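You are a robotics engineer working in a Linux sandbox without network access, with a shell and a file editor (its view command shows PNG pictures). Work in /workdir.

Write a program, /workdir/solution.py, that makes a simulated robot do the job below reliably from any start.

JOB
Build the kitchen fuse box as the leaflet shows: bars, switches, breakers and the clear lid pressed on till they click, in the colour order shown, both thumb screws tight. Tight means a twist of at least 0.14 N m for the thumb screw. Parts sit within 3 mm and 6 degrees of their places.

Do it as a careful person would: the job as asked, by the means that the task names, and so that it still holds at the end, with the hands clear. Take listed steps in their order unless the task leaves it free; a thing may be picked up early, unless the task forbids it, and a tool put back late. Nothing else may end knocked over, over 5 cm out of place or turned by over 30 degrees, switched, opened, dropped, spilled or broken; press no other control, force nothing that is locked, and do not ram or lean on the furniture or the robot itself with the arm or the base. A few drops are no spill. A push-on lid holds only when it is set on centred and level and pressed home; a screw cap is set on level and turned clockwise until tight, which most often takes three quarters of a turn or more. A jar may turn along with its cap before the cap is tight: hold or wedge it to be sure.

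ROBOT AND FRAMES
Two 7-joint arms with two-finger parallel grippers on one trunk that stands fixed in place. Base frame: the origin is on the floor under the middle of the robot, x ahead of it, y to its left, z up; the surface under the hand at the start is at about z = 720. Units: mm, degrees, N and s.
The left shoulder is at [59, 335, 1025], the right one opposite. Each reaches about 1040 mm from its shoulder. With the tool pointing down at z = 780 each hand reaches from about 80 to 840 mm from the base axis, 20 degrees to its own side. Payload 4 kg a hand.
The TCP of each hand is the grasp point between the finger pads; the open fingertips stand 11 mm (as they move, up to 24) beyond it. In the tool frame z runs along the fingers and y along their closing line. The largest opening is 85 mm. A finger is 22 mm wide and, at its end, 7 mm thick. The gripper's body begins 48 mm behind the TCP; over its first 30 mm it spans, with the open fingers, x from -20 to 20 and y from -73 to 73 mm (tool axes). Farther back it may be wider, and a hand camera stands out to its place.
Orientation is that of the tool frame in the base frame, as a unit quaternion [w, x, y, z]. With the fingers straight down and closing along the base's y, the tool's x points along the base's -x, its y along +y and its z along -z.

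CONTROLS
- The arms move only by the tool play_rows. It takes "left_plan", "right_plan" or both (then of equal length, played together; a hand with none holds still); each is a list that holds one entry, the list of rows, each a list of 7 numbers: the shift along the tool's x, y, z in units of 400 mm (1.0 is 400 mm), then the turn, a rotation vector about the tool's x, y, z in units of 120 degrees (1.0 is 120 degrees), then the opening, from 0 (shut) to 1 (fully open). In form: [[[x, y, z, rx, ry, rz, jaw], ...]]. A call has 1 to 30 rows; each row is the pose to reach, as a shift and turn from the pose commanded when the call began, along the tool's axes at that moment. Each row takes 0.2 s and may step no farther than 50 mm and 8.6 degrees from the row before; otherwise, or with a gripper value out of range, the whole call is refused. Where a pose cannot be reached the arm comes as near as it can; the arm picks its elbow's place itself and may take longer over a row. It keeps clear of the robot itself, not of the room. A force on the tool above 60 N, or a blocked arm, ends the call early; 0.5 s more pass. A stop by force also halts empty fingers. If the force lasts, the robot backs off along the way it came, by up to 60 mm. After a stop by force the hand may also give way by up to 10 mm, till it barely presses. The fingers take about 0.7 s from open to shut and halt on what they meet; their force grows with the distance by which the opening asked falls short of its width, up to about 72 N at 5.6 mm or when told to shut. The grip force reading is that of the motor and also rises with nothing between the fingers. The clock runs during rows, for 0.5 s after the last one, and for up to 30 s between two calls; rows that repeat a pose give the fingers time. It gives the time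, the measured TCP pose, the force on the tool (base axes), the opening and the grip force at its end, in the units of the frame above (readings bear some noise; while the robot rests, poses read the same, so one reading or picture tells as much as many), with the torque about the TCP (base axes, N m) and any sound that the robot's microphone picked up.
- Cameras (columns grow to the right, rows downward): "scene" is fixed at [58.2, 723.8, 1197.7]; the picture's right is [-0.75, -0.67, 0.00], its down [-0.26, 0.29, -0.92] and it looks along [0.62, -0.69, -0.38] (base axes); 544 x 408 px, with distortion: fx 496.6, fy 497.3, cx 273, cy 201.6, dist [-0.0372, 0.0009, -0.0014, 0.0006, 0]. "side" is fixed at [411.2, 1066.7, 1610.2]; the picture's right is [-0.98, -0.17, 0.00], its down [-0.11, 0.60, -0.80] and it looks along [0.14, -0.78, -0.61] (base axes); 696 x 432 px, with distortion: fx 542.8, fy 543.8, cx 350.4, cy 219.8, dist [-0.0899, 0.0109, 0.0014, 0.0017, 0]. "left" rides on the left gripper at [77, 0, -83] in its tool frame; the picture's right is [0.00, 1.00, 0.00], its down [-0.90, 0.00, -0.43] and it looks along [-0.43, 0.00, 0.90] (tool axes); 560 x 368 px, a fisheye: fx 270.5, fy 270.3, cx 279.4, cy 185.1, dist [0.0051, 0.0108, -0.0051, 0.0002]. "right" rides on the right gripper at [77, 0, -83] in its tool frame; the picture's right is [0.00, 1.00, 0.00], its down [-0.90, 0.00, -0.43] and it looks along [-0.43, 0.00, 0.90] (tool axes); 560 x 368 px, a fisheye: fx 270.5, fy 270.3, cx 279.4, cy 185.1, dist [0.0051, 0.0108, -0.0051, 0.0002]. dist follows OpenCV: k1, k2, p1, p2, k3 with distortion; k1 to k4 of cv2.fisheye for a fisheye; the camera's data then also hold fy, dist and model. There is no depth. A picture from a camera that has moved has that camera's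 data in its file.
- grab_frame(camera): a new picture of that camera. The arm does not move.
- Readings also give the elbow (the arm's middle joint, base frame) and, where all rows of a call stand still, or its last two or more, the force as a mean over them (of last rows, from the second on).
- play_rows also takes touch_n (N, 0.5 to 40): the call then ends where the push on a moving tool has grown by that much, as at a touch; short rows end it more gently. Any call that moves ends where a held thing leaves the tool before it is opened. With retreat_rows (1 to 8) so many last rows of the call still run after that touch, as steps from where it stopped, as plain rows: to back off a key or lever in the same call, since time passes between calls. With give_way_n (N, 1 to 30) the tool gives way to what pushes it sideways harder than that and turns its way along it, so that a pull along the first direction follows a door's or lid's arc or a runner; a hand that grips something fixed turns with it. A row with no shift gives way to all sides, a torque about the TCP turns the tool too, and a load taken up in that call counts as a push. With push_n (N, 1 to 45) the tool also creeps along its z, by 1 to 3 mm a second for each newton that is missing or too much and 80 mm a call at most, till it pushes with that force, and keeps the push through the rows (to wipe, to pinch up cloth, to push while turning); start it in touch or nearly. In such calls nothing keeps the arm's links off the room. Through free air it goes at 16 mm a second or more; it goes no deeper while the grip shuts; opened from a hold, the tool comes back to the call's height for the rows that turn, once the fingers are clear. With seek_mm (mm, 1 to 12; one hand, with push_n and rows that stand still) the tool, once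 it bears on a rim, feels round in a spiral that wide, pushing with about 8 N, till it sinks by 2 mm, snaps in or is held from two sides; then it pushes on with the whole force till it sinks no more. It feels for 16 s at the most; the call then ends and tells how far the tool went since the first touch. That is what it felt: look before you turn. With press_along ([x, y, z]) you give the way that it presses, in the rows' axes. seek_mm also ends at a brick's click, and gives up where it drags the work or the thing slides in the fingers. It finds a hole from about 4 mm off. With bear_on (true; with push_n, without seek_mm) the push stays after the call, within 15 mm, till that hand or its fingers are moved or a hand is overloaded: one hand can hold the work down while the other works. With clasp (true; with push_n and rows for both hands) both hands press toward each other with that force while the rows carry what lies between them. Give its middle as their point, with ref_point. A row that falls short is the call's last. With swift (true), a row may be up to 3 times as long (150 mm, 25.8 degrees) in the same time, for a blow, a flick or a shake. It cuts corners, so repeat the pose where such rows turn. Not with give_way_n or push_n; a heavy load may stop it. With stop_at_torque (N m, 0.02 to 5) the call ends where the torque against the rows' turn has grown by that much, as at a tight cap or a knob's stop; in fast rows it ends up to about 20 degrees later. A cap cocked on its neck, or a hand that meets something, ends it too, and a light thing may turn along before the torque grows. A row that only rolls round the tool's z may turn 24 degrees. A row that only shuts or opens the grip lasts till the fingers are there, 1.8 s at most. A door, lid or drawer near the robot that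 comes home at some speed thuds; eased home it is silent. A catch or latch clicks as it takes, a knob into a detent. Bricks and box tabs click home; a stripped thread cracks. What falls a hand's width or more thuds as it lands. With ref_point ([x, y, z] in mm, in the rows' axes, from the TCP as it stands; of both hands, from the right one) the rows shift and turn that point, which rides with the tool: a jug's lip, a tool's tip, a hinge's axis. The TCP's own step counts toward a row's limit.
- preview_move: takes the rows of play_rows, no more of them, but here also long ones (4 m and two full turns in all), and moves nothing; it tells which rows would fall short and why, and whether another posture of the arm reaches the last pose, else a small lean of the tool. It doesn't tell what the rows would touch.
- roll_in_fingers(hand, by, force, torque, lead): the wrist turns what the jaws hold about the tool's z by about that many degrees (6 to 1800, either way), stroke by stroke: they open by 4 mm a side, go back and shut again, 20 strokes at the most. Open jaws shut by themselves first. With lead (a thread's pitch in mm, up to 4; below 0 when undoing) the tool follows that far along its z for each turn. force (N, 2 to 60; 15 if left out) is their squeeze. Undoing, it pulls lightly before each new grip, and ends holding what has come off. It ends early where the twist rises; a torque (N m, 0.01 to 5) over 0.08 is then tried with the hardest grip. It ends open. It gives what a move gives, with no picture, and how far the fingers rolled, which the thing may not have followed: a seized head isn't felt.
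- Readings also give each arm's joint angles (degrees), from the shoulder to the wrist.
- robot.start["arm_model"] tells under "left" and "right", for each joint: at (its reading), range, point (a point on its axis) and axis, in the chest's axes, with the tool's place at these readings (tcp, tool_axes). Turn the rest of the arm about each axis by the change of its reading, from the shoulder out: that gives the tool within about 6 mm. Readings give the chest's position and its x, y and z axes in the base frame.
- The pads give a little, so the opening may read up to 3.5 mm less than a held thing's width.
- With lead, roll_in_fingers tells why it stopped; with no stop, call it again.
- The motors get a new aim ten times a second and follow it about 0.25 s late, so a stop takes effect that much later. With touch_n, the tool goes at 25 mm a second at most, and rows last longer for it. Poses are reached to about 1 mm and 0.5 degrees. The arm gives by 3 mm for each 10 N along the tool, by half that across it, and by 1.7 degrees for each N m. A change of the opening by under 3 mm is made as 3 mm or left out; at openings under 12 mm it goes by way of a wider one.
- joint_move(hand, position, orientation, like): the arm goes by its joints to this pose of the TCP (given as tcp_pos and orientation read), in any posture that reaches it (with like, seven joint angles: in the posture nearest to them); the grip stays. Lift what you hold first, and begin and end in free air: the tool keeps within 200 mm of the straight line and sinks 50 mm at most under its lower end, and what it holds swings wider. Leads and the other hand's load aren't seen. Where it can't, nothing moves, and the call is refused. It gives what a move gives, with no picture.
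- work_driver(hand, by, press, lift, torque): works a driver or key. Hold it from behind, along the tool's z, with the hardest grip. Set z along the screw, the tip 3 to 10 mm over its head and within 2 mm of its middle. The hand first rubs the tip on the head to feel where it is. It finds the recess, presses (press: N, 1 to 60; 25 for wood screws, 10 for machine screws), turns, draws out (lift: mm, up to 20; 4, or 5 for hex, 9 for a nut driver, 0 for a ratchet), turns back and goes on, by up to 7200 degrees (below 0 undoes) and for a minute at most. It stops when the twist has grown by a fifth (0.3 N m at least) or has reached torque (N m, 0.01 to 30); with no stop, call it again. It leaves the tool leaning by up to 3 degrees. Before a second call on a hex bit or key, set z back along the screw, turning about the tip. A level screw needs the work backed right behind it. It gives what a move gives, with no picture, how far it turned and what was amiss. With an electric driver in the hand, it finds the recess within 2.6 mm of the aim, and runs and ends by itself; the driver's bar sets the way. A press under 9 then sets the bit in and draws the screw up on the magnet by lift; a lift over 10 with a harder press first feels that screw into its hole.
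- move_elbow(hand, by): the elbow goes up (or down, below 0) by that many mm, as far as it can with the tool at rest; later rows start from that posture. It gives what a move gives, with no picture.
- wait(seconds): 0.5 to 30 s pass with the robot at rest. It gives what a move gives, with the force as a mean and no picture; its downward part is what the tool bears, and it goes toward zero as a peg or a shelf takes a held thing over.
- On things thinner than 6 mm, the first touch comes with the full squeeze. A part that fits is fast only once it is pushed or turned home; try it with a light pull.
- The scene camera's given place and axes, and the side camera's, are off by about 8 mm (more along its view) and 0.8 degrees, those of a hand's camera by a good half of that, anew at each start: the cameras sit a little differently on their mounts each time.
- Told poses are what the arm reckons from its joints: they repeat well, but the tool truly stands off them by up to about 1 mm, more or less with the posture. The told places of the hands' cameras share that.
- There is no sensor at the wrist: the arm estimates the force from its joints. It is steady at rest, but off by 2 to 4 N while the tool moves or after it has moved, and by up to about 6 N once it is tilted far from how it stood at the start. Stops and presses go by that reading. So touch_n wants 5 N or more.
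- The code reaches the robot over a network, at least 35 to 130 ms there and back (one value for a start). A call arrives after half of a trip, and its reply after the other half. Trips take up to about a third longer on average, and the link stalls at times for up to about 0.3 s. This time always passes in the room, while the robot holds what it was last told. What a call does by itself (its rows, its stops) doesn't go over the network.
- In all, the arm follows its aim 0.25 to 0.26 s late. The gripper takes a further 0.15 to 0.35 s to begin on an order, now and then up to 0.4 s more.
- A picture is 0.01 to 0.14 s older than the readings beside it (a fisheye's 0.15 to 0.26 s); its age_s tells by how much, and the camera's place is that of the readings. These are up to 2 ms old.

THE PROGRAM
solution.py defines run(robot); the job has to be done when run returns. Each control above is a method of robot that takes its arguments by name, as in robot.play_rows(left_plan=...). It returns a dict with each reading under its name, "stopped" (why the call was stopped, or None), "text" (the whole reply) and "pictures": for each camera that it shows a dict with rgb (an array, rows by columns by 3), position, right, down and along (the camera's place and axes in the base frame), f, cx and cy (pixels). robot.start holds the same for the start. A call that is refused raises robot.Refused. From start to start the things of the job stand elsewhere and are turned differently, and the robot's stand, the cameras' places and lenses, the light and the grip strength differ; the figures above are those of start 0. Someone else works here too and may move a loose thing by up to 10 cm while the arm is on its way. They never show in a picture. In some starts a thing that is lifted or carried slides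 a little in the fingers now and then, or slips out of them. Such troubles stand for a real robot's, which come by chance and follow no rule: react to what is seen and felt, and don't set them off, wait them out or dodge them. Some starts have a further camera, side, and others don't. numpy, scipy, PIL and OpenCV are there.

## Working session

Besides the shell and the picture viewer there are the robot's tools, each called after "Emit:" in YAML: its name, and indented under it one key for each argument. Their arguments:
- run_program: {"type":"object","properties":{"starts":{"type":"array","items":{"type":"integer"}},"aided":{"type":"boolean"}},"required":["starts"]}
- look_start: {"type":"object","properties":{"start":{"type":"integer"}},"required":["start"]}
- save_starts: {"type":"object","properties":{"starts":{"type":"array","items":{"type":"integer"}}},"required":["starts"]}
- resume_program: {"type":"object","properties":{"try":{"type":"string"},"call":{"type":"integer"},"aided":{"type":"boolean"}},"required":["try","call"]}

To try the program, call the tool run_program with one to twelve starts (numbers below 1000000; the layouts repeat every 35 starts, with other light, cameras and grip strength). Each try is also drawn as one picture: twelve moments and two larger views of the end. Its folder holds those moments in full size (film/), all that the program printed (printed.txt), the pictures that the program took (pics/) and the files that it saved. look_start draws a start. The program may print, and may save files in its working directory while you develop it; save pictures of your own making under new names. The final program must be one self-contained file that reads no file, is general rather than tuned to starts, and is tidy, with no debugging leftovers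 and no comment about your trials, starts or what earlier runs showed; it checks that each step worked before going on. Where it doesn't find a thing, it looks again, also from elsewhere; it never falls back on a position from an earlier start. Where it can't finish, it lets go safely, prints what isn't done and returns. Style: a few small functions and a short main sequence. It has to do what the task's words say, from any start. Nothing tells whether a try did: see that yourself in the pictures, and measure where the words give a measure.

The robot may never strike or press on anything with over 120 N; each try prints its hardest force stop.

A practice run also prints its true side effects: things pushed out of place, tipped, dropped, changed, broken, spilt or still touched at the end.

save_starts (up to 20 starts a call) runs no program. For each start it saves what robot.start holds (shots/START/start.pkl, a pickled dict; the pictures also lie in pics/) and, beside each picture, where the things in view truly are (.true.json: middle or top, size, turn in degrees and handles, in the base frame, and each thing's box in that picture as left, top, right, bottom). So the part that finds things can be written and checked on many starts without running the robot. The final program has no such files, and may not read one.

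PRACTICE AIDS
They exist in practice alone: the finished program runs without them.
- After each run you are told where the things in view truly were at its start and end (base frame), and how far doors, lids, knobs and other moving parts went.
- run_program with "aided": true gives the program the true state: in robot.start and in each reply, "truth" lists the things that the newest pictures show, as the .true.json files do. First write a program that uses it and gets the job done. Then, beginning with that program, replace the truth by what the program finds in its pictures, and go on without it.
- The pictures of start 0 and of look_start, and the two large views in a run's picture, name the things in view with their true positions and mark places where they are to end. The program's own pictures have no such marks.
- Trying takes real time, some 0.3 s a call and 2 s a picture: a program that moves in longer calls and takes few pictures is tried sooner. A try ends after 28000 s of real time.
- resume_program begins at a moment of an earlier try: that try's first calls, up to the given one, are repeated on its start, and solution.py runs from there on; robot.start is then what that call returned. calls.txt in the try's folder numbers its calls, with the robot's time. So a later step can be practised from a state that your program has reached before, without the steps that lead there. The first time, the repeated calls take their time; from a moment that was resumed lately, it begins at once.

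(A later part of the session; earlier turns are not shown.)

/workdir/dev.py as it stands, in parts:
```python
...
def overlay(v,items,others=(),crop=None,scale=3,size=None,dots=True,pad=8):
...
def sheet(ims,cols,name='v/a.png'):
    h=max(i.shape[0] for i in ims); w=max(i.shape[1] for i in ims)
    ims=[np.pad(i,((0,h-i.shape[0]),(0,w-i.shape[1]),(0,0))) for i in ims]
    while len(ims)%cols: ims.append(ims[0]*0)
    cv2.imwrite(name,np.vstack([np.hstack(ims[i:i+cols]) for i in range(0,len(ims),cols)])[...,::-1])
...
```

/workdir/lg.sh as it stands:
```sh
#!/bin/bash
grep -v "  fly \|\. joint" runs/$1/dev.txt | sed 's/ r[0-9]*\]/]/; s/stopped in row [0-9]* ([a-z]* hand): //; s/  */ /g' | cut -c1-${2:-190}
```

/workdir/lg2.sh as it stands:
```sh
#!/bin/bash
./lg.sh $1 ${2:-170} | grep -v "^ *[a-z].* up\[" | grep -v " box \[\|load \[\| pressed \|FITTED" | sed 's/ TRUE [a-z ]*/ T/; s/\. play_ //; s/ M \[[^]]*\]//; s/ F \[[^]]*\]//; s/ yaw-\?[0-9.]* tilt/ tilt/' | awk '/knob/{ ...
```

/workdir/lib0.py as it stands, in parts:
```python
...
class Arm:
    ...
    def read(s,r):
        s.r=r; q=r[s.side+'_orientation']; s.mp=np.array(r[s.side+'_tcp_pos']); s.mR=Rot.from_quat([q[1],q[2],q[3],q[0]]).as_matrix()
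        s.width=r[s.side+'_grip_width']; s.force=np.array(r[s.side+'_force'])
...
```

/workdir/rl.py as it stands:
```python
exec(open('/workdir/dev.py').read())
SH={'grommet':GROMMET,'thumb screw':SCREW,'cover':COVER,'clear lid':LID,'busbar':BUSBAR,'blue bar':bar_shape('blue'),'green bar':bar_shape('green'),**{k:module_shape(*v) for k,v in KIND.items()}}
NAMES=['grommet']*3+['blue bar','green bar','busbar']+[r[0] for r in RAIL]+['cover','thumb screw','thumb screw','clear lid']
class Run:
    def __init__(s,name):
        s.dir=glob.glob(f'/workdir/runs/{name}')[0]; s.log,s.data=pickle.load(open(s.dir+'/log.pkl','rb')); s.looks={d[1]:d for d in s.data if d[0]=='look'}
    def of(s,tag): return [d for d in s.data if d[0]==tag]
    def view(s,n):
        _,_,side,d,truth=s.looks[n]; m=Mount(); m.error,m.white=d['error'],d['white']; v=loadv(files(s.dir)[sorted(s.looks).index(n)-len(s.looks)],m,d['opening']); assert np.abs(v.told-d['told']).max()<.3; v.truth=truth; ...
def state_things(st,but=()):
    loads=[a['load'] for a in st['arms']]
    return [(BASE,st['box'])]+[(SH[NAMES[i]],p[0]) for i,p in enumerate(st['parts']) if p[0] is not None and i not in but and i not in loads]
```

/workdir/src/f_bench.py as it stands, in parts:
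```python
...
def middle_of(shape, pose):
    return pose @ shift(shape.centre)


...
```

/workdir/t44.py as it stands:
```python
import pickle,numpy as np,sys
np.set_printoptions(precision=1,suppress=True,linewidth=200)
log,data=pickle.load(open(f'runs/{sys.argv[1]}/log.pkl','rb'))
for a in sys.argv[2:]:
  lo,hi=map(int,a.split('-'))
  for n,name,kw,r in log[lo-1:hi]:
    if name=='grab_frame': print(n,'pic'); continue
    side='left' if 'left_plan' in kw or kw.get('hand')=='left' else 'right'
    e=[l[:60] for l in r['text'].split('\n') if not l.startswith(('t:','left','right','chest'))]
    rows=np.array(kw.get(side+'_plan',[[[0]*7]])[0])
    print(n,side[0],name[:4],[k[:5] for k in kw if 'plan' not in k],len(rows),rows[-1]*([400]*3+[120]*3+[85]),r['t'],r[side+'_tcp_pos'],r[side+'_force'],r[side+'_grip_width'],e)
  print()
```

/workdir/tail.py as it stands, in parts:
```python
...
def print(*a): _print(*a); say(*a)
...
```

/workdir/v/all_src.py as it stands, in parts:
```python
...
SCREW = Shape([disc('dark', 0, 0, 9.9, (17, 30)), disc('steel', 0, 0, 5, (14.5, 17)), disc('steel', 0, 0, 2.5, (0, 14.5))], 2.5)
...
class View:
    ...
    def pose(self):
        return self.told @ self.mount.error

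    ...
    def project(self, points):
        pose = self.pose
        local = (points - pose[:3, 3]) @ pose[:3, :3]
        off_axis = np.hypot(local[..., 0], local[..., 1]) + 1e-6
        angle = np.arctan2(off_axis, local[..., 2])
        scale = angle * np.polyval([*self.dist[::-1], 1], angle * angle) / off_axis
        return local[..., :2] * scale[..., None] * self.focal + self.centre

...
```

Emit:
run_program:
  starts: [55,57]
  aided: true

```text
start 55: the program ran to its end; ended at 2878 s after 1423 calls; force stops 0; side effects: fusebox lid is still touched; picture: runs/022_start55/film.png
truly, at the start (base frame, mm): cable grommet middle [503.0, 146.0, 725.0], turned -103.0 degrees; cable grommet middle [540.0, 46.0, 746.0], turned -90.0 degrees; cable grommet middle [525.0, -57.0, 746.0], turned 110.0 degrees; busbar middle [592.0, 30.0, 743.0], turned -90.0 degrees; fuse box cover middle [707.0, 293.0, 749.0], turned -90.0 degrees; blue neutral bar middle [547.0, -192.0, 739.0], turned 107.0 degrees; green earth bar middle [523.0, -373.0, 739.0], turned -130.0 degrees; main switch middle [755.0, -175.0, 770.0], turned -90.0 degrees; earth leakage switch middle [541.0, -293.0, 750.0], turned -164.0 degrees; purple breaker middle [755.0, -365.0, 770.0], turned -90.0 degrees; blue breaker middle [653.0, -165.0, 770.0], turned -90.0 degrees; black breaker middle [755.0, -275.0, 770.0], turned -90.0 degrees; black breaker middle [653.0, -235.0, 770.0], turned -90.0 degrees; orange breaker middle [653.0, -365.0, 770.0], turned -90.0 degrees; green breaker middle [755.0, -230.0, 770.0], turned -90.0 degrees; blank module middle [707.0, -322.0, 741.0], turned 72.0 degrees
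truly, at the end (base frame, mm): cable grommet middle [791.0, 66.0, 757.0], turned 90.0 degrees; cable grommet middle [791.0, 10.0, 757.0], turned -90.0 degrees; cable grommet middle [790.0, -44.0, 757.0], turned 90.0 degrees; busbar middle [664.0, 39.0, 746.0], turned -90.0 degrees; fuse box cover middle [707.0, 293.0, 749.0], turned -90.0 degrees; blue neutral bar middle [763.0, 52.0, 749.0], turned 90.0 degrees; green earth bar middle [763.0, -32.0, 749.0], turned 90.0 degrees; main switch middle [707.0, -72.0, 776.0], turned -90.0 degrees; earth leakage switch middle [707.0, -36.0, 776.0], turned -90.0 degrees; purple breaker middle [707.0, -8.0, 776.0], turned -90.0 degrees; blue breaker middle [707.0, 10.0, 776.0], turned -90.0 degrees; black breaker middle [707.0, 47.0, 776.0], turned -90.0 degrees; black breaker middle [707.0, 29.0, 776.0], turned -90.0 degrees; orange breaker middle [707.0, 66.0, 776.0], turned -90.0 degrees; green breaker middle [707.0, 84.0, 776.0], turned -90.0 degrees; blank module middle [707.0, 102.0, 771.0], turned 90.0 degrees
Trouble: the thumb screw was not grasped as planned
Trouble: the thumb screw was not grasped as planned
Trouble: the thumb screw was not grasped as planned
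Trouble: the hand has no room with the thumb screw
Trouble: the thumb screw was not grasped as planned
Trouble: the thumb screw was not grasped as planned
Trouble: the thumb screw was not grasped as planned
Trouble: the thumb screw was not grasped as planned
Trouble: the thumb screw was not grasped as planned
Trouble: the thumb screw was not grasped as planned
Trouble: the thumb screw was not grasped as planned
Trouble: the thumb screw was not grasped as planned
Trouble: the thumb screw was not grasped as planned
Trouble: the thumb screw cannot be grasped
Trouble: the thumb screw cannot be grasped
Trouble: the clear lid does not click
Trouble: there is no place for the clear lid
Trouble: there is no place for the clear lid
Trouble: there is no place for the clear lid
Trouble: there is no place for the clear lid
Trouble: there is no place for the clear lid
Trouble: there is no place for the clear lid
Trouble: there is no place for the clear lid
Trouble: there is no place for the clear lid
Trouble: there is no place for the clear lid
Not done: cover, thumb screw, clear lid
calls 1423 pics 221 t 2877.8 real 3387 cpu 441

start 57: the program ran to its end; ended at 1713 s after 906 calls; force stops 0; side effects: none; picture: runs/022_start57/film.png
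truly, at the start (base frame, mm): cable grommet middle [535.0, 386.0, 746.0], turned -72.0 degrees; cable grommet middle [572.0, 145.0, 746.0], turned 178.0 degrees; cable grommet middle [540.0, -18.0, 746.0], turned -90.0 degrees; busbar middle [592.0, 30.0, 743.0], turned -90.0 degrees; fuse box cover middle [786.0, 357.0, 747.0], turned -171.0 degrees; blue neutral bar middle [565.0, -185.0, 739.0], turned -33.0 degrees; green earth bar middle [666.0, -284.0, 739.0], turned -162.0 degrees; main switch middle [755.0, -175.0, 770.0], turned -90.0 degrees; earth leakage switch middle [524.0, -383.0, 750.0], turned -142.0 degrees; purple breaker middle [755.0, -365.0, 770.0], turned -90.0 degrees; blue breaker middle [653.0, -165.0, 770.0], turned -90.0 degrees; black breaker middle [755.0, -275.0, 770.0], turned -90.0 degrees; black breaker middle [653.0, -235.0, 770.0], turned -90.0 degrees; orange breaker middle [653.0, -365.0, 770.0], turned -90.0 degrees; green breaker middle [755.0, -230.0, 770.0], turned -90.0 degrees; blank module middle [698.0, -418.0, 738.0], turned -90.0 degrees
truly, at the end (base frame, mm): cable grommet middle [791.0, 11.0, 757.0], turned 90.0 degrees; cable grommet middle [791.0, 66.0, 757.0], turned -90.0 degrees; cable grommet middle [791.0, -45.0, 757.0], turned -90.0 degrees; busbar middle [664.0, 39.0, 746.0], turned -90.0 degrees; fuse box cover middle [707.0, 10.0, 789.0], turned -90.0 degrees; blue neutral bar middle [763.0, 52.0, 749.0], turned 90.0 degrees; green earth bar middle [763.0, -32.0, 749.0], turned 89.0 degrees; main switch middle [707.0, -72.0, 776.0], turned -90.0 degrees; earth leakage switch middle [707.0, -35.0, 776.0], turned -90.0 degrees; purple breaker middle [707.0, -8.0, 776.0], turned -90.0 degrees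; blue breaker middle [707.0, 11.0, 776.0], turned -90.0 degrees; black breaker middle [707.0, 47.0, 776.0], turned -90.0 degrees; black breaker middle [707.0, 29.0, 776.0], turned -90.0 degrees; orange breaker middle [707.0, 66.0, 776.0], turned -90.0 degrees; green breaker middle [707.0, 84.0, 776.0], turned -90.0 degrees; blank module middle [707.0, 103.0, 771.0], turned 90.0 degrees
Trouble: the green bar is not where it was
The fuse box is built.
calls 906 pics 114 t 1712.7 real 2487 cpu 199
```

```bash
cd /workdir; ./lg2.sh 022_start55 | grep -n "" | sed -n '/blank module/,$p' | tail -130 | cut -c1-220
```

```text
121:[862 t1628] HOP thumb screw [823.6 73.5 729.3] up[ 0.9 -0.5 0. ] yaw178 left w33 lean 22>24 cost 1.6 to [ 600. -264. 741.9] up [ 0.9 -0.5 0. ]
122:[862 t1628] search thumb screw [823.6 73.5 729.3] up[ 0.9 -0.5 0. ] yaw178
123:[886 t1684] found [823.7 74.3 729.9] up[ 1. -0. -0.] yaw179 0.52 T[-32.7 -8.3 27.1] tilt0
124:[886 t1684] HOP thumb screw [823.7 74.3 729.9] up[ 1. -0. -0.] yaw179 left w33 lean 22>22 cost 1.5 to [ 600. -264. 741.9] up [1. 0. 0.]
125:[889 t1700] sight thumb screw [-0.1 -0.3 -0.1 -0. 0. 3.2] [0.53, 0.54] T[-32.6 -8. 27.2] tilt0
126:[894 t1708] Trouble: the thumb screw was not grasped as planned
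127:[894 t1708] HOP thumb screw [823.6 74. 729.8] up[ 1. -0. 0.] yaw-178 left w33 lean 22>22 cost 1.6 to [ 600. -264. 741.9] up [1. 0. 0.]
128:[894 t1708] search thumb screw [823.6 74. 729.8] up[ 1. -0. 0.] yaw-178
129:[917 t1755] found [824.2 72.1 729.9] up[ 1. -0. -0.] yaw176 0.51 T[-33.2 -6.1 27.1] tilt0
130:[917 t1755] HOP thumb screw [824.2 72.1 729.9] up[ 1. -0. -0.] yaw176 left w33 lean 22>22 cost 1.6 to [ 600. -264. 741.9] up [1. 0. 0.]
131:[920 t1771] sight thumb screw [-0.5 -0.1 -0.1 -0. -0. 1.1] [0.57, 0.57] T[-32.7 -6. 27.2] tilt0
132:[925 t1780] Trouble: the thumb screw was not grasped as planned
133:[925 t1780] HOP thumb screw [823.7 72. 729.8] up[ 1. -0. 0.] yaw178 left w33 lean 22>22 cost 1.5 to [ 600. -264. 741.9] up [1. 0. 0.]
134:[925 t1780] search thumb screw [823.7 72. 729.8] up[ 1. -0. 0.] yaw178
135:[950 t1831] found [823.3 71.9 729.9] up[ 1. -0. -0.] yaw179 0.51 T[-32.3 -5.9 27.1] tilt0
136:[950 t1831] HOP thumb screw [823.3 71.9 729.9] up[ 1. -0. -0.] yaw179 left w33 lean 22>22 cost 1.5 to [ 600. -264. 741.9] up [1. 0. 0.]
137:[953 t1847] sight thumb screw [-0.3 -0.1 -0.1 -0. 0. 2.8] [0.53, 0.56] T[-32. -5.8 27.2] tilt0
138:[958 t1856] Trouble: the thumb screw was not grasped as planned
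139:[958 t1856] HOP thumb screw [823. 71.8 729.8] up[1. 0. 0.] yaw-178 left w33 lean 22>22 cost 1.6 to [ 600. -264. 741.9] up [1. 0. 0.]
140:[958 t1856] search thumb screw [823. 71.8 729.8] up[1. 0. 0.] yaw-178
141:[981 t1903] found [822.9 71. 729.9] up[ 1. 0. -0.] yaw180 0.51 T[-31.9 -5. 27.1] tilt0
142:[981 t1903] HOP thumb screw [822.9 71. 729.9] up[ 1. 0. -0.] yaw180 left w33 lean 22>22 cost 1.6 to [ 600. -264. 741.9] up [1. 0. 0.]
143:[984 t1917] sight thumb screw [-0.2 0.1 -0. -0. -0. 3.2] [0.58, 0.6] T[-31.7 -5.2 27.1] tilt0
144:[984 t1917] Trouble: the hand has no room with the thumb screw
145:[984 t1917] HOP thumb screw [822.7 71.2 729.9] up[1. 0. 0.] yaw-177 left w33 lean 23>23 cost 1.6 to [ 600. -264. 741.9] up [1. 0. 0.]
146:[988 t1927] sight thumb screw [ 0.4 -0.4 -0.1 0. 0. -4.2] [0.51, 0.52] T[-32.1 -4.7 27.2] tilt0
147:[993 t1936] Trouble: the thumb screw was not grasped as planned
148:[993 t1936] HOP thumb screw [823.1 70.7 729.8] up[1. 0. 0.] yaw179 left w33 lean 22>22 cost 1.5 to [ 600. -264. 741.9] up [1. 0. 0.]
149:[993 t1936] search thumb screw [823.1 70.7 729.8] up[1. 0. 0.] yaw179
150:[1018 t1987] found [828.2 68.9 729.9] up[1. 0. 0.] yaw-171 0.48 T[-37.2 -2.9 27.1] tilt0
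151:[1018 t1987] HOP thumb screw [828.2 68.9 729.9] up[1. 0. 0.] yaw-171 left w33 lean 23>23 cost 1.5 to [ 600. -264. 741.9] up [1. 0. 0.]
152:[1021 t2003] sight thumb screw [-0.6 -0. -0. -0. 0. 1.6] [0.55, 0.55] T[-36.6 -2.9 27.1] tilt0
153:[1026 t2012] Trouble: the thumb screw was not grasped as planned
154:[1026 t2012] HOP thumb screw [827.6 68.9 729.9] up[1. 0. 0.] yaw-170 left w33 lean 23>23 cost 1.6 to [ 600. -264. 741.9] up [1. 0. 0.]
155:[1026 t2012] search thumb screw [827.6 68.9 729.9] up[1. 0. 0.] yaw-170
156:[1049 t2060] found [829.4 68.5 729.9] up[ 1. -0. -0.] yaw-171 0.52 T[-38.4 -2.5 27.1] tilt0
157:[1049 t2060] HOP thumb screw [829.4 68.5 729.9] up[ 1. -0. -0.] yaw-171 left w33 lean 22>22 cost 1.6 to [ 600. -264. 741.9] up [1. 0. 0.]
158:[1052 t2074] sight thumb screw [-0.7 -0. 0. 0. 0. 0.7] [0.53, 0.53] T[-37.7 -2.5 27.1] tilt0
159:[1057 t2083] Trouble: the thumb screw was not grasped as planned
160:[1057 t2083] HOP thumb screw [828.7 68.5 729.9] up[ 1. 0. -0.] yaw-170 left w33 lean 21>21 cost 1.5 to [ 600. -264. 741.9] up [1. 0. 0.]
161:[1057 t2083] search thumb screw [828.7 68.5 729.9] up[ 1. 0. -0.] yaw-170
162:[1082 t2134] found [830.2 65.7 729.9] up[ 1. -0. 0.] yaw-173 0.54 T[-39.2 0.3 27.1] tilt0
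163:[1082 t2134] HOP thumb screw [830.2 65.7 729.9] up[ 1. -0. 0.] yaw-173 left w33 lean 20>20 cost 1.3 to [ 600. -264. 741.9] up [1. 0. 0.]
164:[1085 t2149] sight thumb screw [-0.4 -0.2 -0.1 -0. -0. 2.9] [0.5, 0.54] T[-38.9 0.5 27.1] tilt0
165:[1090 t2157] Trouble: the thumb screw was not grasped as planned
166:[1090 t2157] GIVING UP cover
167:[1090 t2157] HOP thumb screw [ 553.2 -134. 747. ] up[ 0. -0. 1.] yaw104 right w20 lean 0>0 cost 0.3 to [643.2 -93.8 795.8] up [0. 0. 1.]
168:[1096 t2173] sight thumb screw [ 0.3 1.2 -0.2 0. -0. -0. ] [0.47, 0.45] T[153.5 59.8 29.2] tilt0
169:[1110 t2193] in at [-0. -0.3 5.6 0. 0.3 0.4] release 4.7
170:[1116 t2200] sight thumb screw [-0.1 -1.6 3.3 0.3 -0.1 -0.1] [0.7, 0.69, 0.68] T[ 63.6 22.7 -18.4] tilt0
171:[1116 t2200] check [3.6 0.3]
172:[1123 t2211] swiftTrue w19.6 g27.1 j7 -10.3 [637.7 -93.1 818.4] 
173:[1125 t2216] swiftTrue w19.6 g26.5 j7 -10.3 [638. -93.2 818.2] 
174:[1127 t2221] swiftTrue w19.9 g27.2 j7 -10.5 [638.2 -93.1 818.5] 
175:[1129 t2227] swiftTrue w19.6 g27.3 j7 -10.6 [637.9 -93. 818. ] 
176:[1131 t2232] swiftTrue w19.6 g26.7 j7 -10.5 [637.6 -93.3 818.7] 
177:[1133 t2237] swiftTrue w19.9 g26.5 j7 -10.7 [637.5 -93. 818.1] 
178:[1135 t2243] swiftTrue w19.9 g26.3 j7 -10.8 [638.5 -93.1 818.6] 
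179:[1137 t2249] swiftTrue w19.6 g27.0 j7 -9.2 [638.1 -93.4 817.8] the torque grew by the amount asked
180:[1139 t2256] swiftTrue w19.9 g27.1 j7 -11.3 [637.6 -92.8 818.3] 
181:[1141 t2261] swiftTrue w19.9 g26.2 j7 -11.5 [637.3 -92.7 818.4] 
182:[1143 t2266] swiftTrue w19.6 g30.2 j7 44.4 [641.4 -99.8 818.7] the torque grew by the amount asked
183:[1145 t2269] swiftTrue w19.6 g30.9 j7 46.9 [ 641.6 -100.2 818.2] the torque grew by the amount asked
184:[1147 t2274] swiftTrue w19.9 g27.1 j7 -11.1 [637.1 -92.8 817.9] 
185:[1149 t2279] swiftTrue w19.9 g30.8 j7 45.3 [ 641.5 -100.6 819.5] the torque grew by the amount asked
186:[1151 t2284] swiftTrue w19.6 g25.9 j7 -11.9 [637.5 -92.9 817.3] 
187:[1153 t2289] swiftTrue w19.9 g34.7 j7 -11.4 [637.1 -92.8 818.5] 
188:[1155 t2295] swiftTrue w19.9 g35.6 j7 -12.4 [637.7 -92.8 818.8] 
189:[1157 t2302] swiftTrue w19.6 g35.1 j7 -11.8 [638.4 -93.1 817.8] 
190:[1159 t2308] swiftTrue w19.6 g34.8 j7 -11.4 [637.3 -92.7 818.7] 
191:[1161 t2313] swiftTrue w19.9 g35.5 j7 -12.0 [637.1 -92.8 818.5] 
192:[1163 t2320] swiftTrue w19.9 g31.1 j7 -11.7 [637.8 -92.8 817.9] 
193:[1165 t2325] swiftTrue w19.6 g34.9 j7 -12.4 [637.2 -92.6 818.3] 
194:[1167 t2332] swiftTrue w19.9 g31.1 j7 -10.6 [637.9 -93. 818.4] the torque grew by the amount asked
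195:[1169 t2337] swiftTrue w19.9 g35.0 j7 52.0 [642.9 -99.6 818.4] the torque grew by the amount asked
196:[1171 t2340] swiftTrue w19.9 g30.9 j7 41.2 [640.9 -99.9 818.6] the torque grew by the amount asked
197:[1173 t2343] search thumb screw [829.9 65.5 729.9] up[ 1. -0. 0.] yaw-171
198:[1199 t2393] found [830.5 65.6 729.9] up[ 1. -0. 0.] yaw-173 0.58 T[-39.5 0.4 27.1] tilt0
199:[1199 t2393] HOP thumb screw [830.5 65.6 729.9] up[ 1. -0. 0.] yaw-173 left w33 lean 20>12 cost 1.1 to [ 560. -180. 741.9] up [1. 0.3 0. ]
200:[1202 t2407] sight thumb screw [-0.5 -0.3 -0.1 -0. -0. 1.2] [0.51, 0.51] T[-38.9 0.7 27.2] tilt0
201:[1207 t2415] Trouble: the thumb screw was not grasped as planned
202:[1207 t2415] search thumb screw [829.9 65.3 729.8] up[ 1. -0. 0.] yaw-172
203:[1232 t2463] found [830.2 64.4 729.9] up[ 1. -0. -0.] yaw-174 0.53 T[-39.2 1.6 27.1] tilt0
204:[1232 t2463] HOP thumb screw [830.2 64.4 729.9] up[ 1. -0. -0.] yaw-174 left w33 lean 20>12 cost 1.1 to [ 560. -180. 741.9] up [1. 0.3 0. ]
205:[1235 t2477] sight thumb screw [ 0. -0.1 -0.1 -0. 0. 0.8] [0.53, 0.53] T[-39.3 1.6 27.2] tilt0
206:[1240 t2485] Trouble: the thumb screw was not grasped as planned
207:[1240 t2485] search thumb screw [830.3 64.4 729.8] up[1. 0. 0.] yaw-174
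208:[1253 t2512] found [830.8 63.8 729.9] up[ 1. -0. -0.] yaw-175 0.51 T[-39.8 2.2 27.1] tilt0
209:[1253 t2512] HOP thumb screw [830.8 63.8 729.9] up[ 1. -0. -0.] yaw-175 left w33 lean 20>13 cost 1.1 to [ 560. -180. 741.9] up [1. 0.3 0. ]
210:[1257 t2526] sight thumb screw [-0.8 -0.5 -0.1 -0. -0. 1.2] [0.57, 0.56] T[-39. 2.7 27.2] tilt0
211:[1260 t2532] [833.8 69.8 765.2] the held thing left the tool
212:[1263 t2535] Trouble: the thumb screw was not grasped as planned
213:[1263 t2535] search thumb screw [830. 63.3 729.8] up[ 1. -0. 0.] yaw-174
214:[1286 t2579] found [830.1 77.6 729.9] up[ 1. -0. -0.] yaw178 0.53 T[-39.1 -11.6 27.1] tilt0
215:[1286 t2579] HOP thumb screw [830.1 77.6 729.9] up[ 1. -0. -0.] yaw178 left w33 lean 19>6 cost 0.8 to [ 560. -180. 741.9] up [1. 0.3 0. ]
216:[1289 t2593] sight thumb screw [-0.6 -0.4 0. -0. -0. 1.9] [0.54, 0.57] T[-38.5 -11.2 27.1] tilt0
217:[1294 t2601] Trouble: the thumb screw was not grasped as planned
218:[1294 t2601] search thumb screw [829.5 77.2 729.9] up[ 1. -0. -0.] yaw-180
219:[1318 t2643] found [840.4 78.3 729.9] up[ 1. -0. -0.] yaw-175 0.51 T[-49.4 -12.3 27.1] tilt0
220:[1318 t2643] HOP thumb screw [840.4 78.3 729.9] up[ 1. -0. -0.] yaw-175 left w33 lean 23>12 cost 0.5 to [ 560. -180. 741.9] up [1. 0.3 0. ]
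221:[1321 t2658] sight thumb screw [-0.3 0.2 -0.1 -0. 0. 0.8] [0.59, 0.59] T[-49.2 -12.5 27.2] tilt0
222:[1326 t2666] Trouble: the thumb screw was not grasped as planned
223:[1326 t2666] search thumb screw [840.2 78.5 729.8] up[ 1. -0. -0.] yaw-174
224:[1349 t2710] found [843.4 48.6 735. ] up[ 0. -0. -1.] yaw-159 0.40 T[-52.4 17.4 22. ] tilt0
225:[1349 t2710] Trouble: the thumb screw cannot be grasped
226:[1349 t2710] search thumb screw [843.4 48.6 735. ] up[ 0. -0. -1.] yaw-159
227:[1370 t2760] found [843.7 48.7 735. ] up[ 0. 0. -1.] yaw-166 0.40 T[-52.7 17.3 22. ] tilt0
228:[1370 t2760] Trouble: the thumb screw cannot be grasped
229:[1370 t2760] search thumb screw [843.7 48.7 735. ] up[ 0. 0. -1.] yaw-166
230:[1393 t2814] found [843.9 48.9 735. ] up[ 0. 0. -1.] yaw-75 0.42 T[-52.9 17.1 22. ] tilt0
231:[1393 t2814] GIVING UP thumb screw
232:[1393 t2814] HOP clear lid [567.1 293.2 746. ] up[ 0. -0. 1.] yaw90 left w53 lean 15>15 cost 3.4 to [707.1 11.3 806.5] up [0. 0. 1.]
233:[1399 t2833] sight clear lid [ 1.1 -0.5 0.9 0. 0. -0. ] [0.65, 0.65] T[138.9 0.3 2. ] tilt0
234:[1415 t2859] in at [-0.1 0.1 -1.8 0.1 -0. 0.4] release 0.0
235:[1416 t2862] push_25 [707. -10.7 818.3] 
236:[1417 t2864] push_35 [707. -10.6 818.1] 
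237:[1418 t2866] push_45 [707.4 -10.8 817.6] the arm was blocked
238:[1419 t2869] push_45 [707.5 -10.7 817.1] the arm was blocked
239:[1420 t2870] Trouble: the clear lid does not click
240:[1420 t2870] Trouble: there is no place for the clear lid
241:[1420 t2870] Trouble: there is no place for the clear lid
242:[1420 t2870] Trouble: there is no place for the clear lid
243:[1420 t2870] Trouble: there is no place for the clear lid
244:[1420 t2870] Trouble: there is no place for the clear lid
245:[1420 t2870] Trouble: there is no place for the clear lid
246:[1420 t2870] Trouble: there is no place for the clear lid
247:[1420 t2870] Trouble: there is no place for the clear lid
248:[1420 t2870] GIVING UP clear lid
249:[1420 t2870] Trouble: there is no place for the clear lid
250:[1423 t2878] Not done: cover, thumb screw, clear lid
```

View /workdir/runs/022_start57/film.png

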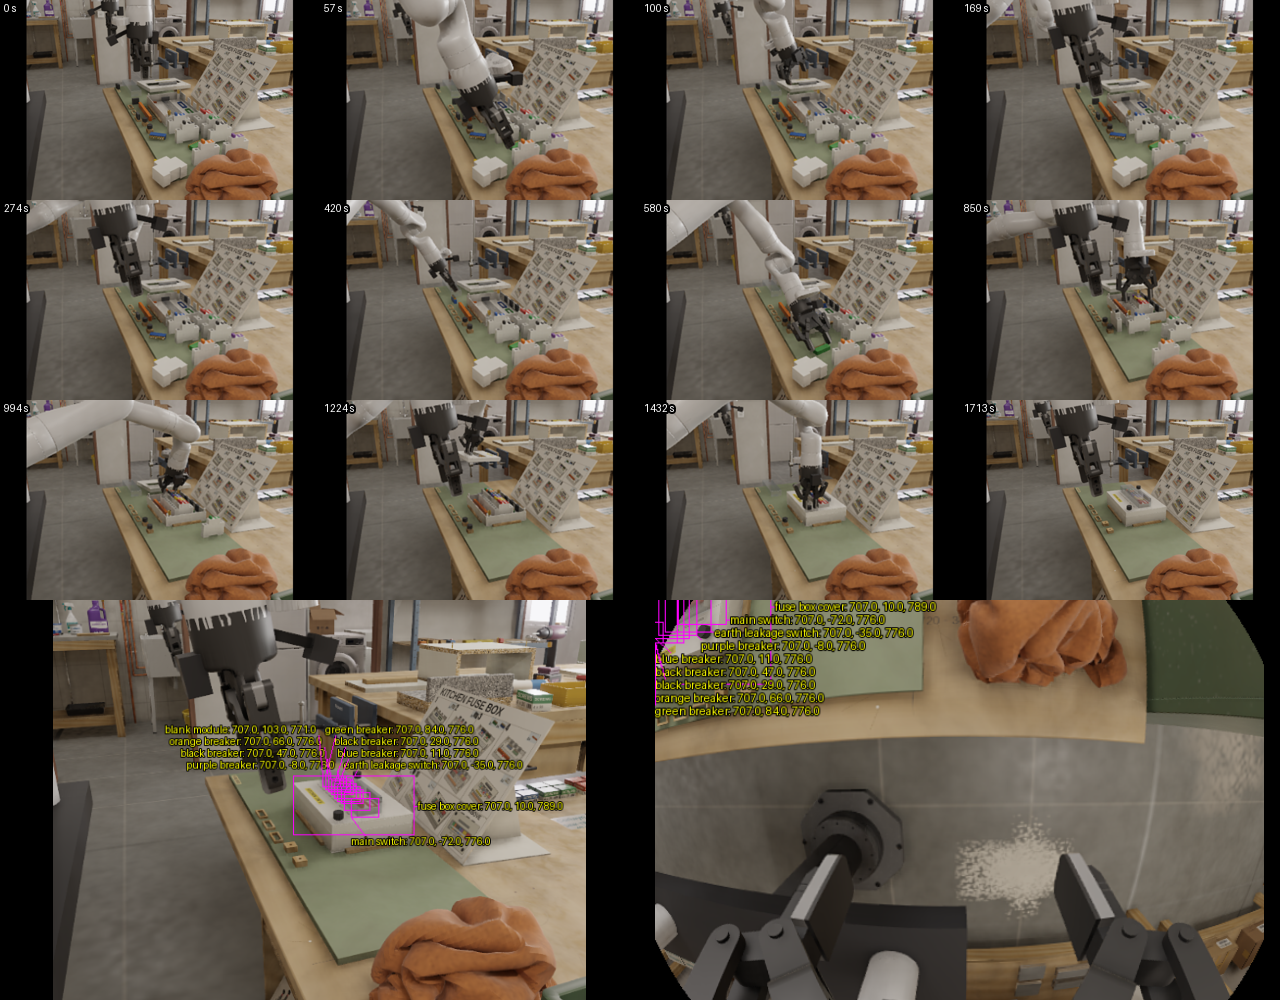

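```bash
cd /workdir; python3 t44.py 022_start55 888-894 919-925 1258-1263 | cut -c1-200; ./lg2.sh 022_start57 | grep "swift" | awk '{printf "%s%s ", ($0~/torque/?"STOP":""), $7} END{print ""}'; cat > t48.py <<'E'
exec(open('rl.py').read())
r=Run('022_start55'); ims=[]
for d in r.of('sight'):
    if d[1] in (889,920,1235,1321):
        v=r.view(d[1]); pose=d[4][0]; c=v.project(middle_of(SCREW,pose)[:3,3]).astype(int); crop=(c[0]-60,c[1]-50,c[0]+60,c[1]+50)
        ims+=[overlay(v,[(SCREW,pose)],crop=crop,scale=3.5),overlay(v,[(SCREW,pose)],crop=crop,scale=3.5,dots=False)]
        print(d[1],d[2],pose[:3,:4].round(2), v.tool[:3].round(2))
ims=[np.clip((b/255.)**.7*255,0,255).astype(np.uint8) for b in ims]
sheet(ims,4)
E
OMP_NUM_THREADS=1 python3 t48.py
```

```text
888 l play [] 4 [-15.5  -9.8  46.2   0.3  -0.1   0.5  85. ] 1699.8 [826.9, 78.4, 813.0] [-1.2, 0.8, -0.9] 85.0 []
889 pic
890 l play [] 2 [ -1.3 -11.7  -1.8   0.8   0.7  -3.3  40. ] 1700.9 [824.0, 90.2, 810.6] [-1.7, -0.3, -1.0] 39.9 []
891 l play ['touch'] 12 [-16.9   0.4  49.    0.2  -0.1   0.1  40. ] 1703.9 [824.6, 78.1, 760.8] [-2.3, 2.0, 0.3] 39.9 []
892 l play [] 1 [0. 0. 0. 0. 0. 0. 0.] 1705.5 [826.2, 78.5, 764.5] [-2.0, 1.5, 3.5] 0.0 []
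893 l play [] 1 [-0.  0.  0. -0.  0. -0. 40.] 1707.0 [825.5, 78.4, 760.4] [-1.3, 0.8, -0.1] 39.9 []
894 l play [] 3 [  9.6   0.  -28.4   0.   -0.    0.   40. ] 1708.2 [824.1, 84.6, 790.1] [-1.7, -0.2, -1.1] 39.9 []

919 l play [] 4 [-17.3  -9.5  49.1  -0.4  -0.    0.   85. ] 1770.9 [826.4, 75.4, 809.8] [-1.3, 0.8, 0.7] 85.0 []
920 pic
921 l play [] 2 [  0.2 -11.8  -1.5   0.5   0.3  -0.8  40. ] 1772.6 [824.6, 87.3, 809.0] [-1.7, 1.0, -0.5] 40.2 []
922 l play ['touch'] 11 [-16.1   0.3  47.5  -0.1  -0.2  -0.2  40. ] 1775.4 [825.8, 76.4, 758.7] [-1.4, 1.3, -0.9] 40.2 []
923 l play [] 1 [ 0. -0.  0.  0. -0.  0.  0.] 1776.8 [826.1, 76.2, 760.6] [-1.5, 0.3, 2.4] 14.3 []
924 l play [] 1 [ 0. -0.  0. -0. -0. -0. 40.] 1778.3 [826.2, 76.4, 758.7] [-1.8, 1.1, -0.3] 40.2 []
925 l play [] 3 [  9.6  -0.  -28.4  -0.   -0.   -0.   40. ] 1779.5 [825.4, 83.2, 788.6] [-1.2, 0.8, -0.6] 40.2 []

1258 l play [] 2 [ -0.9 -10.   -1.4   0.2   0.4  -1.2  40. ] 2527.3 [831.8, 79.7, 803.1] [-1.2, 0.1, 0.6] 39.5 []
1259 l play ['touch'] 10 [-11.6  -0.2  42.6  -0.1  -0.   -0.1  40. ] 2530.0 [832.6, 69.2, 759.7] [-0.7, -0.9, 0.1] 39.5 []
1260 l play [] 1 [ 0.  0.  0.  0. -0. -0.  0.] 2531.5 [833.8, 69.8, 765.2] [-0.6, -0.4, 1.0] 0.0 ['stopped in row 1 (left hand): the held thing left the tool; ']
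1261 l play [] 1 [-2.6 -0.9  4.9  0.  -0.1 -0.   0. ] 2532.3 [835.2, 69.8, 764.8] [0.6, 0.0, 5.8] 0.0 []
1262 l play [] 1 [-0. -0.  0.  0.  0.  0. 40.] 2534.2 [834.8, 70.7, 766.5] [-1.1, 1.2, 2.4] 39.9 []
1263 l play [] 3 [  7.9   0.  -29.    0.   -0.   -0.   40. ] 2535.3 [832.5, 76.6, 789.1] [-1.2, 0.8, 0.0] 39.9 []

-8.7 -8.8 -8.9 -8.3 -8.6 -8.5 -8.6 -8.5 -9.0 -8.7 -8.7 -9.0 -9.3 -9.3 -9.7 -9.4 -9.0 -9.3 -9.2 -9.5 STOP11.5 STOP57.5 STOP58.4 55.2 STOP-34.0 STOP18.0 53.1 52.8 52.5 STOP-27.3 52.3 52.4 STOP-24.6 53.1 53.6 53.2 53.4 53.3 53.3 53.6 53.6 52.7 53.2 53.4 52.9 53.0 STOP1.4 STOP-24.9 STOP-26.8 
889 17 [[ -0.    -1.    -0.02 824.09]
 [  0.     0.02  -1.    89.32]
 [  1.    -0.    -0.   729.9 ]] [[  0.94   0.08   0.34 827.94]
 [  0.14  -0.98  -0.17  78.69]
 [  0.32   0.2   -0.93 811.3 ]]
920 17 [[ -0.    -1.    -0.06 825.16]
 [ -0.     0.06  -1.    87.1 ]
 [  1.    -0.    -0.   729.89]] [[  0.94   0.09   0.34 827.27]
 [  0.15  -0.97  -0.17  75.63]
 [  0.32   0.21  -0.92 808.24]]
1235 17 [[ -0.    -1.     0.1  828.79]
 [ -0.    -0.1   -1.    79.35]
 [  1.    -0.    -0.   729.89]] [[  0.96   0.09   0.28 832.8 ]
 [  0.14  -0.97  -0.18  68.8 ]
 [  0.26   0.22  -0.94 803.79]]
1321 17 [[ -0.    -1.     0.09 839.15]
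 [ -0.    -0.09  -1.    93.2 ]
 [  1.    -0.    -0.   729.94]] [[  0.92   0.17   0.35 843.71]
 [  0.24  -0.96  -0.16  83.77]
 [  0.31   0.23  -0.92 802.71]]
```

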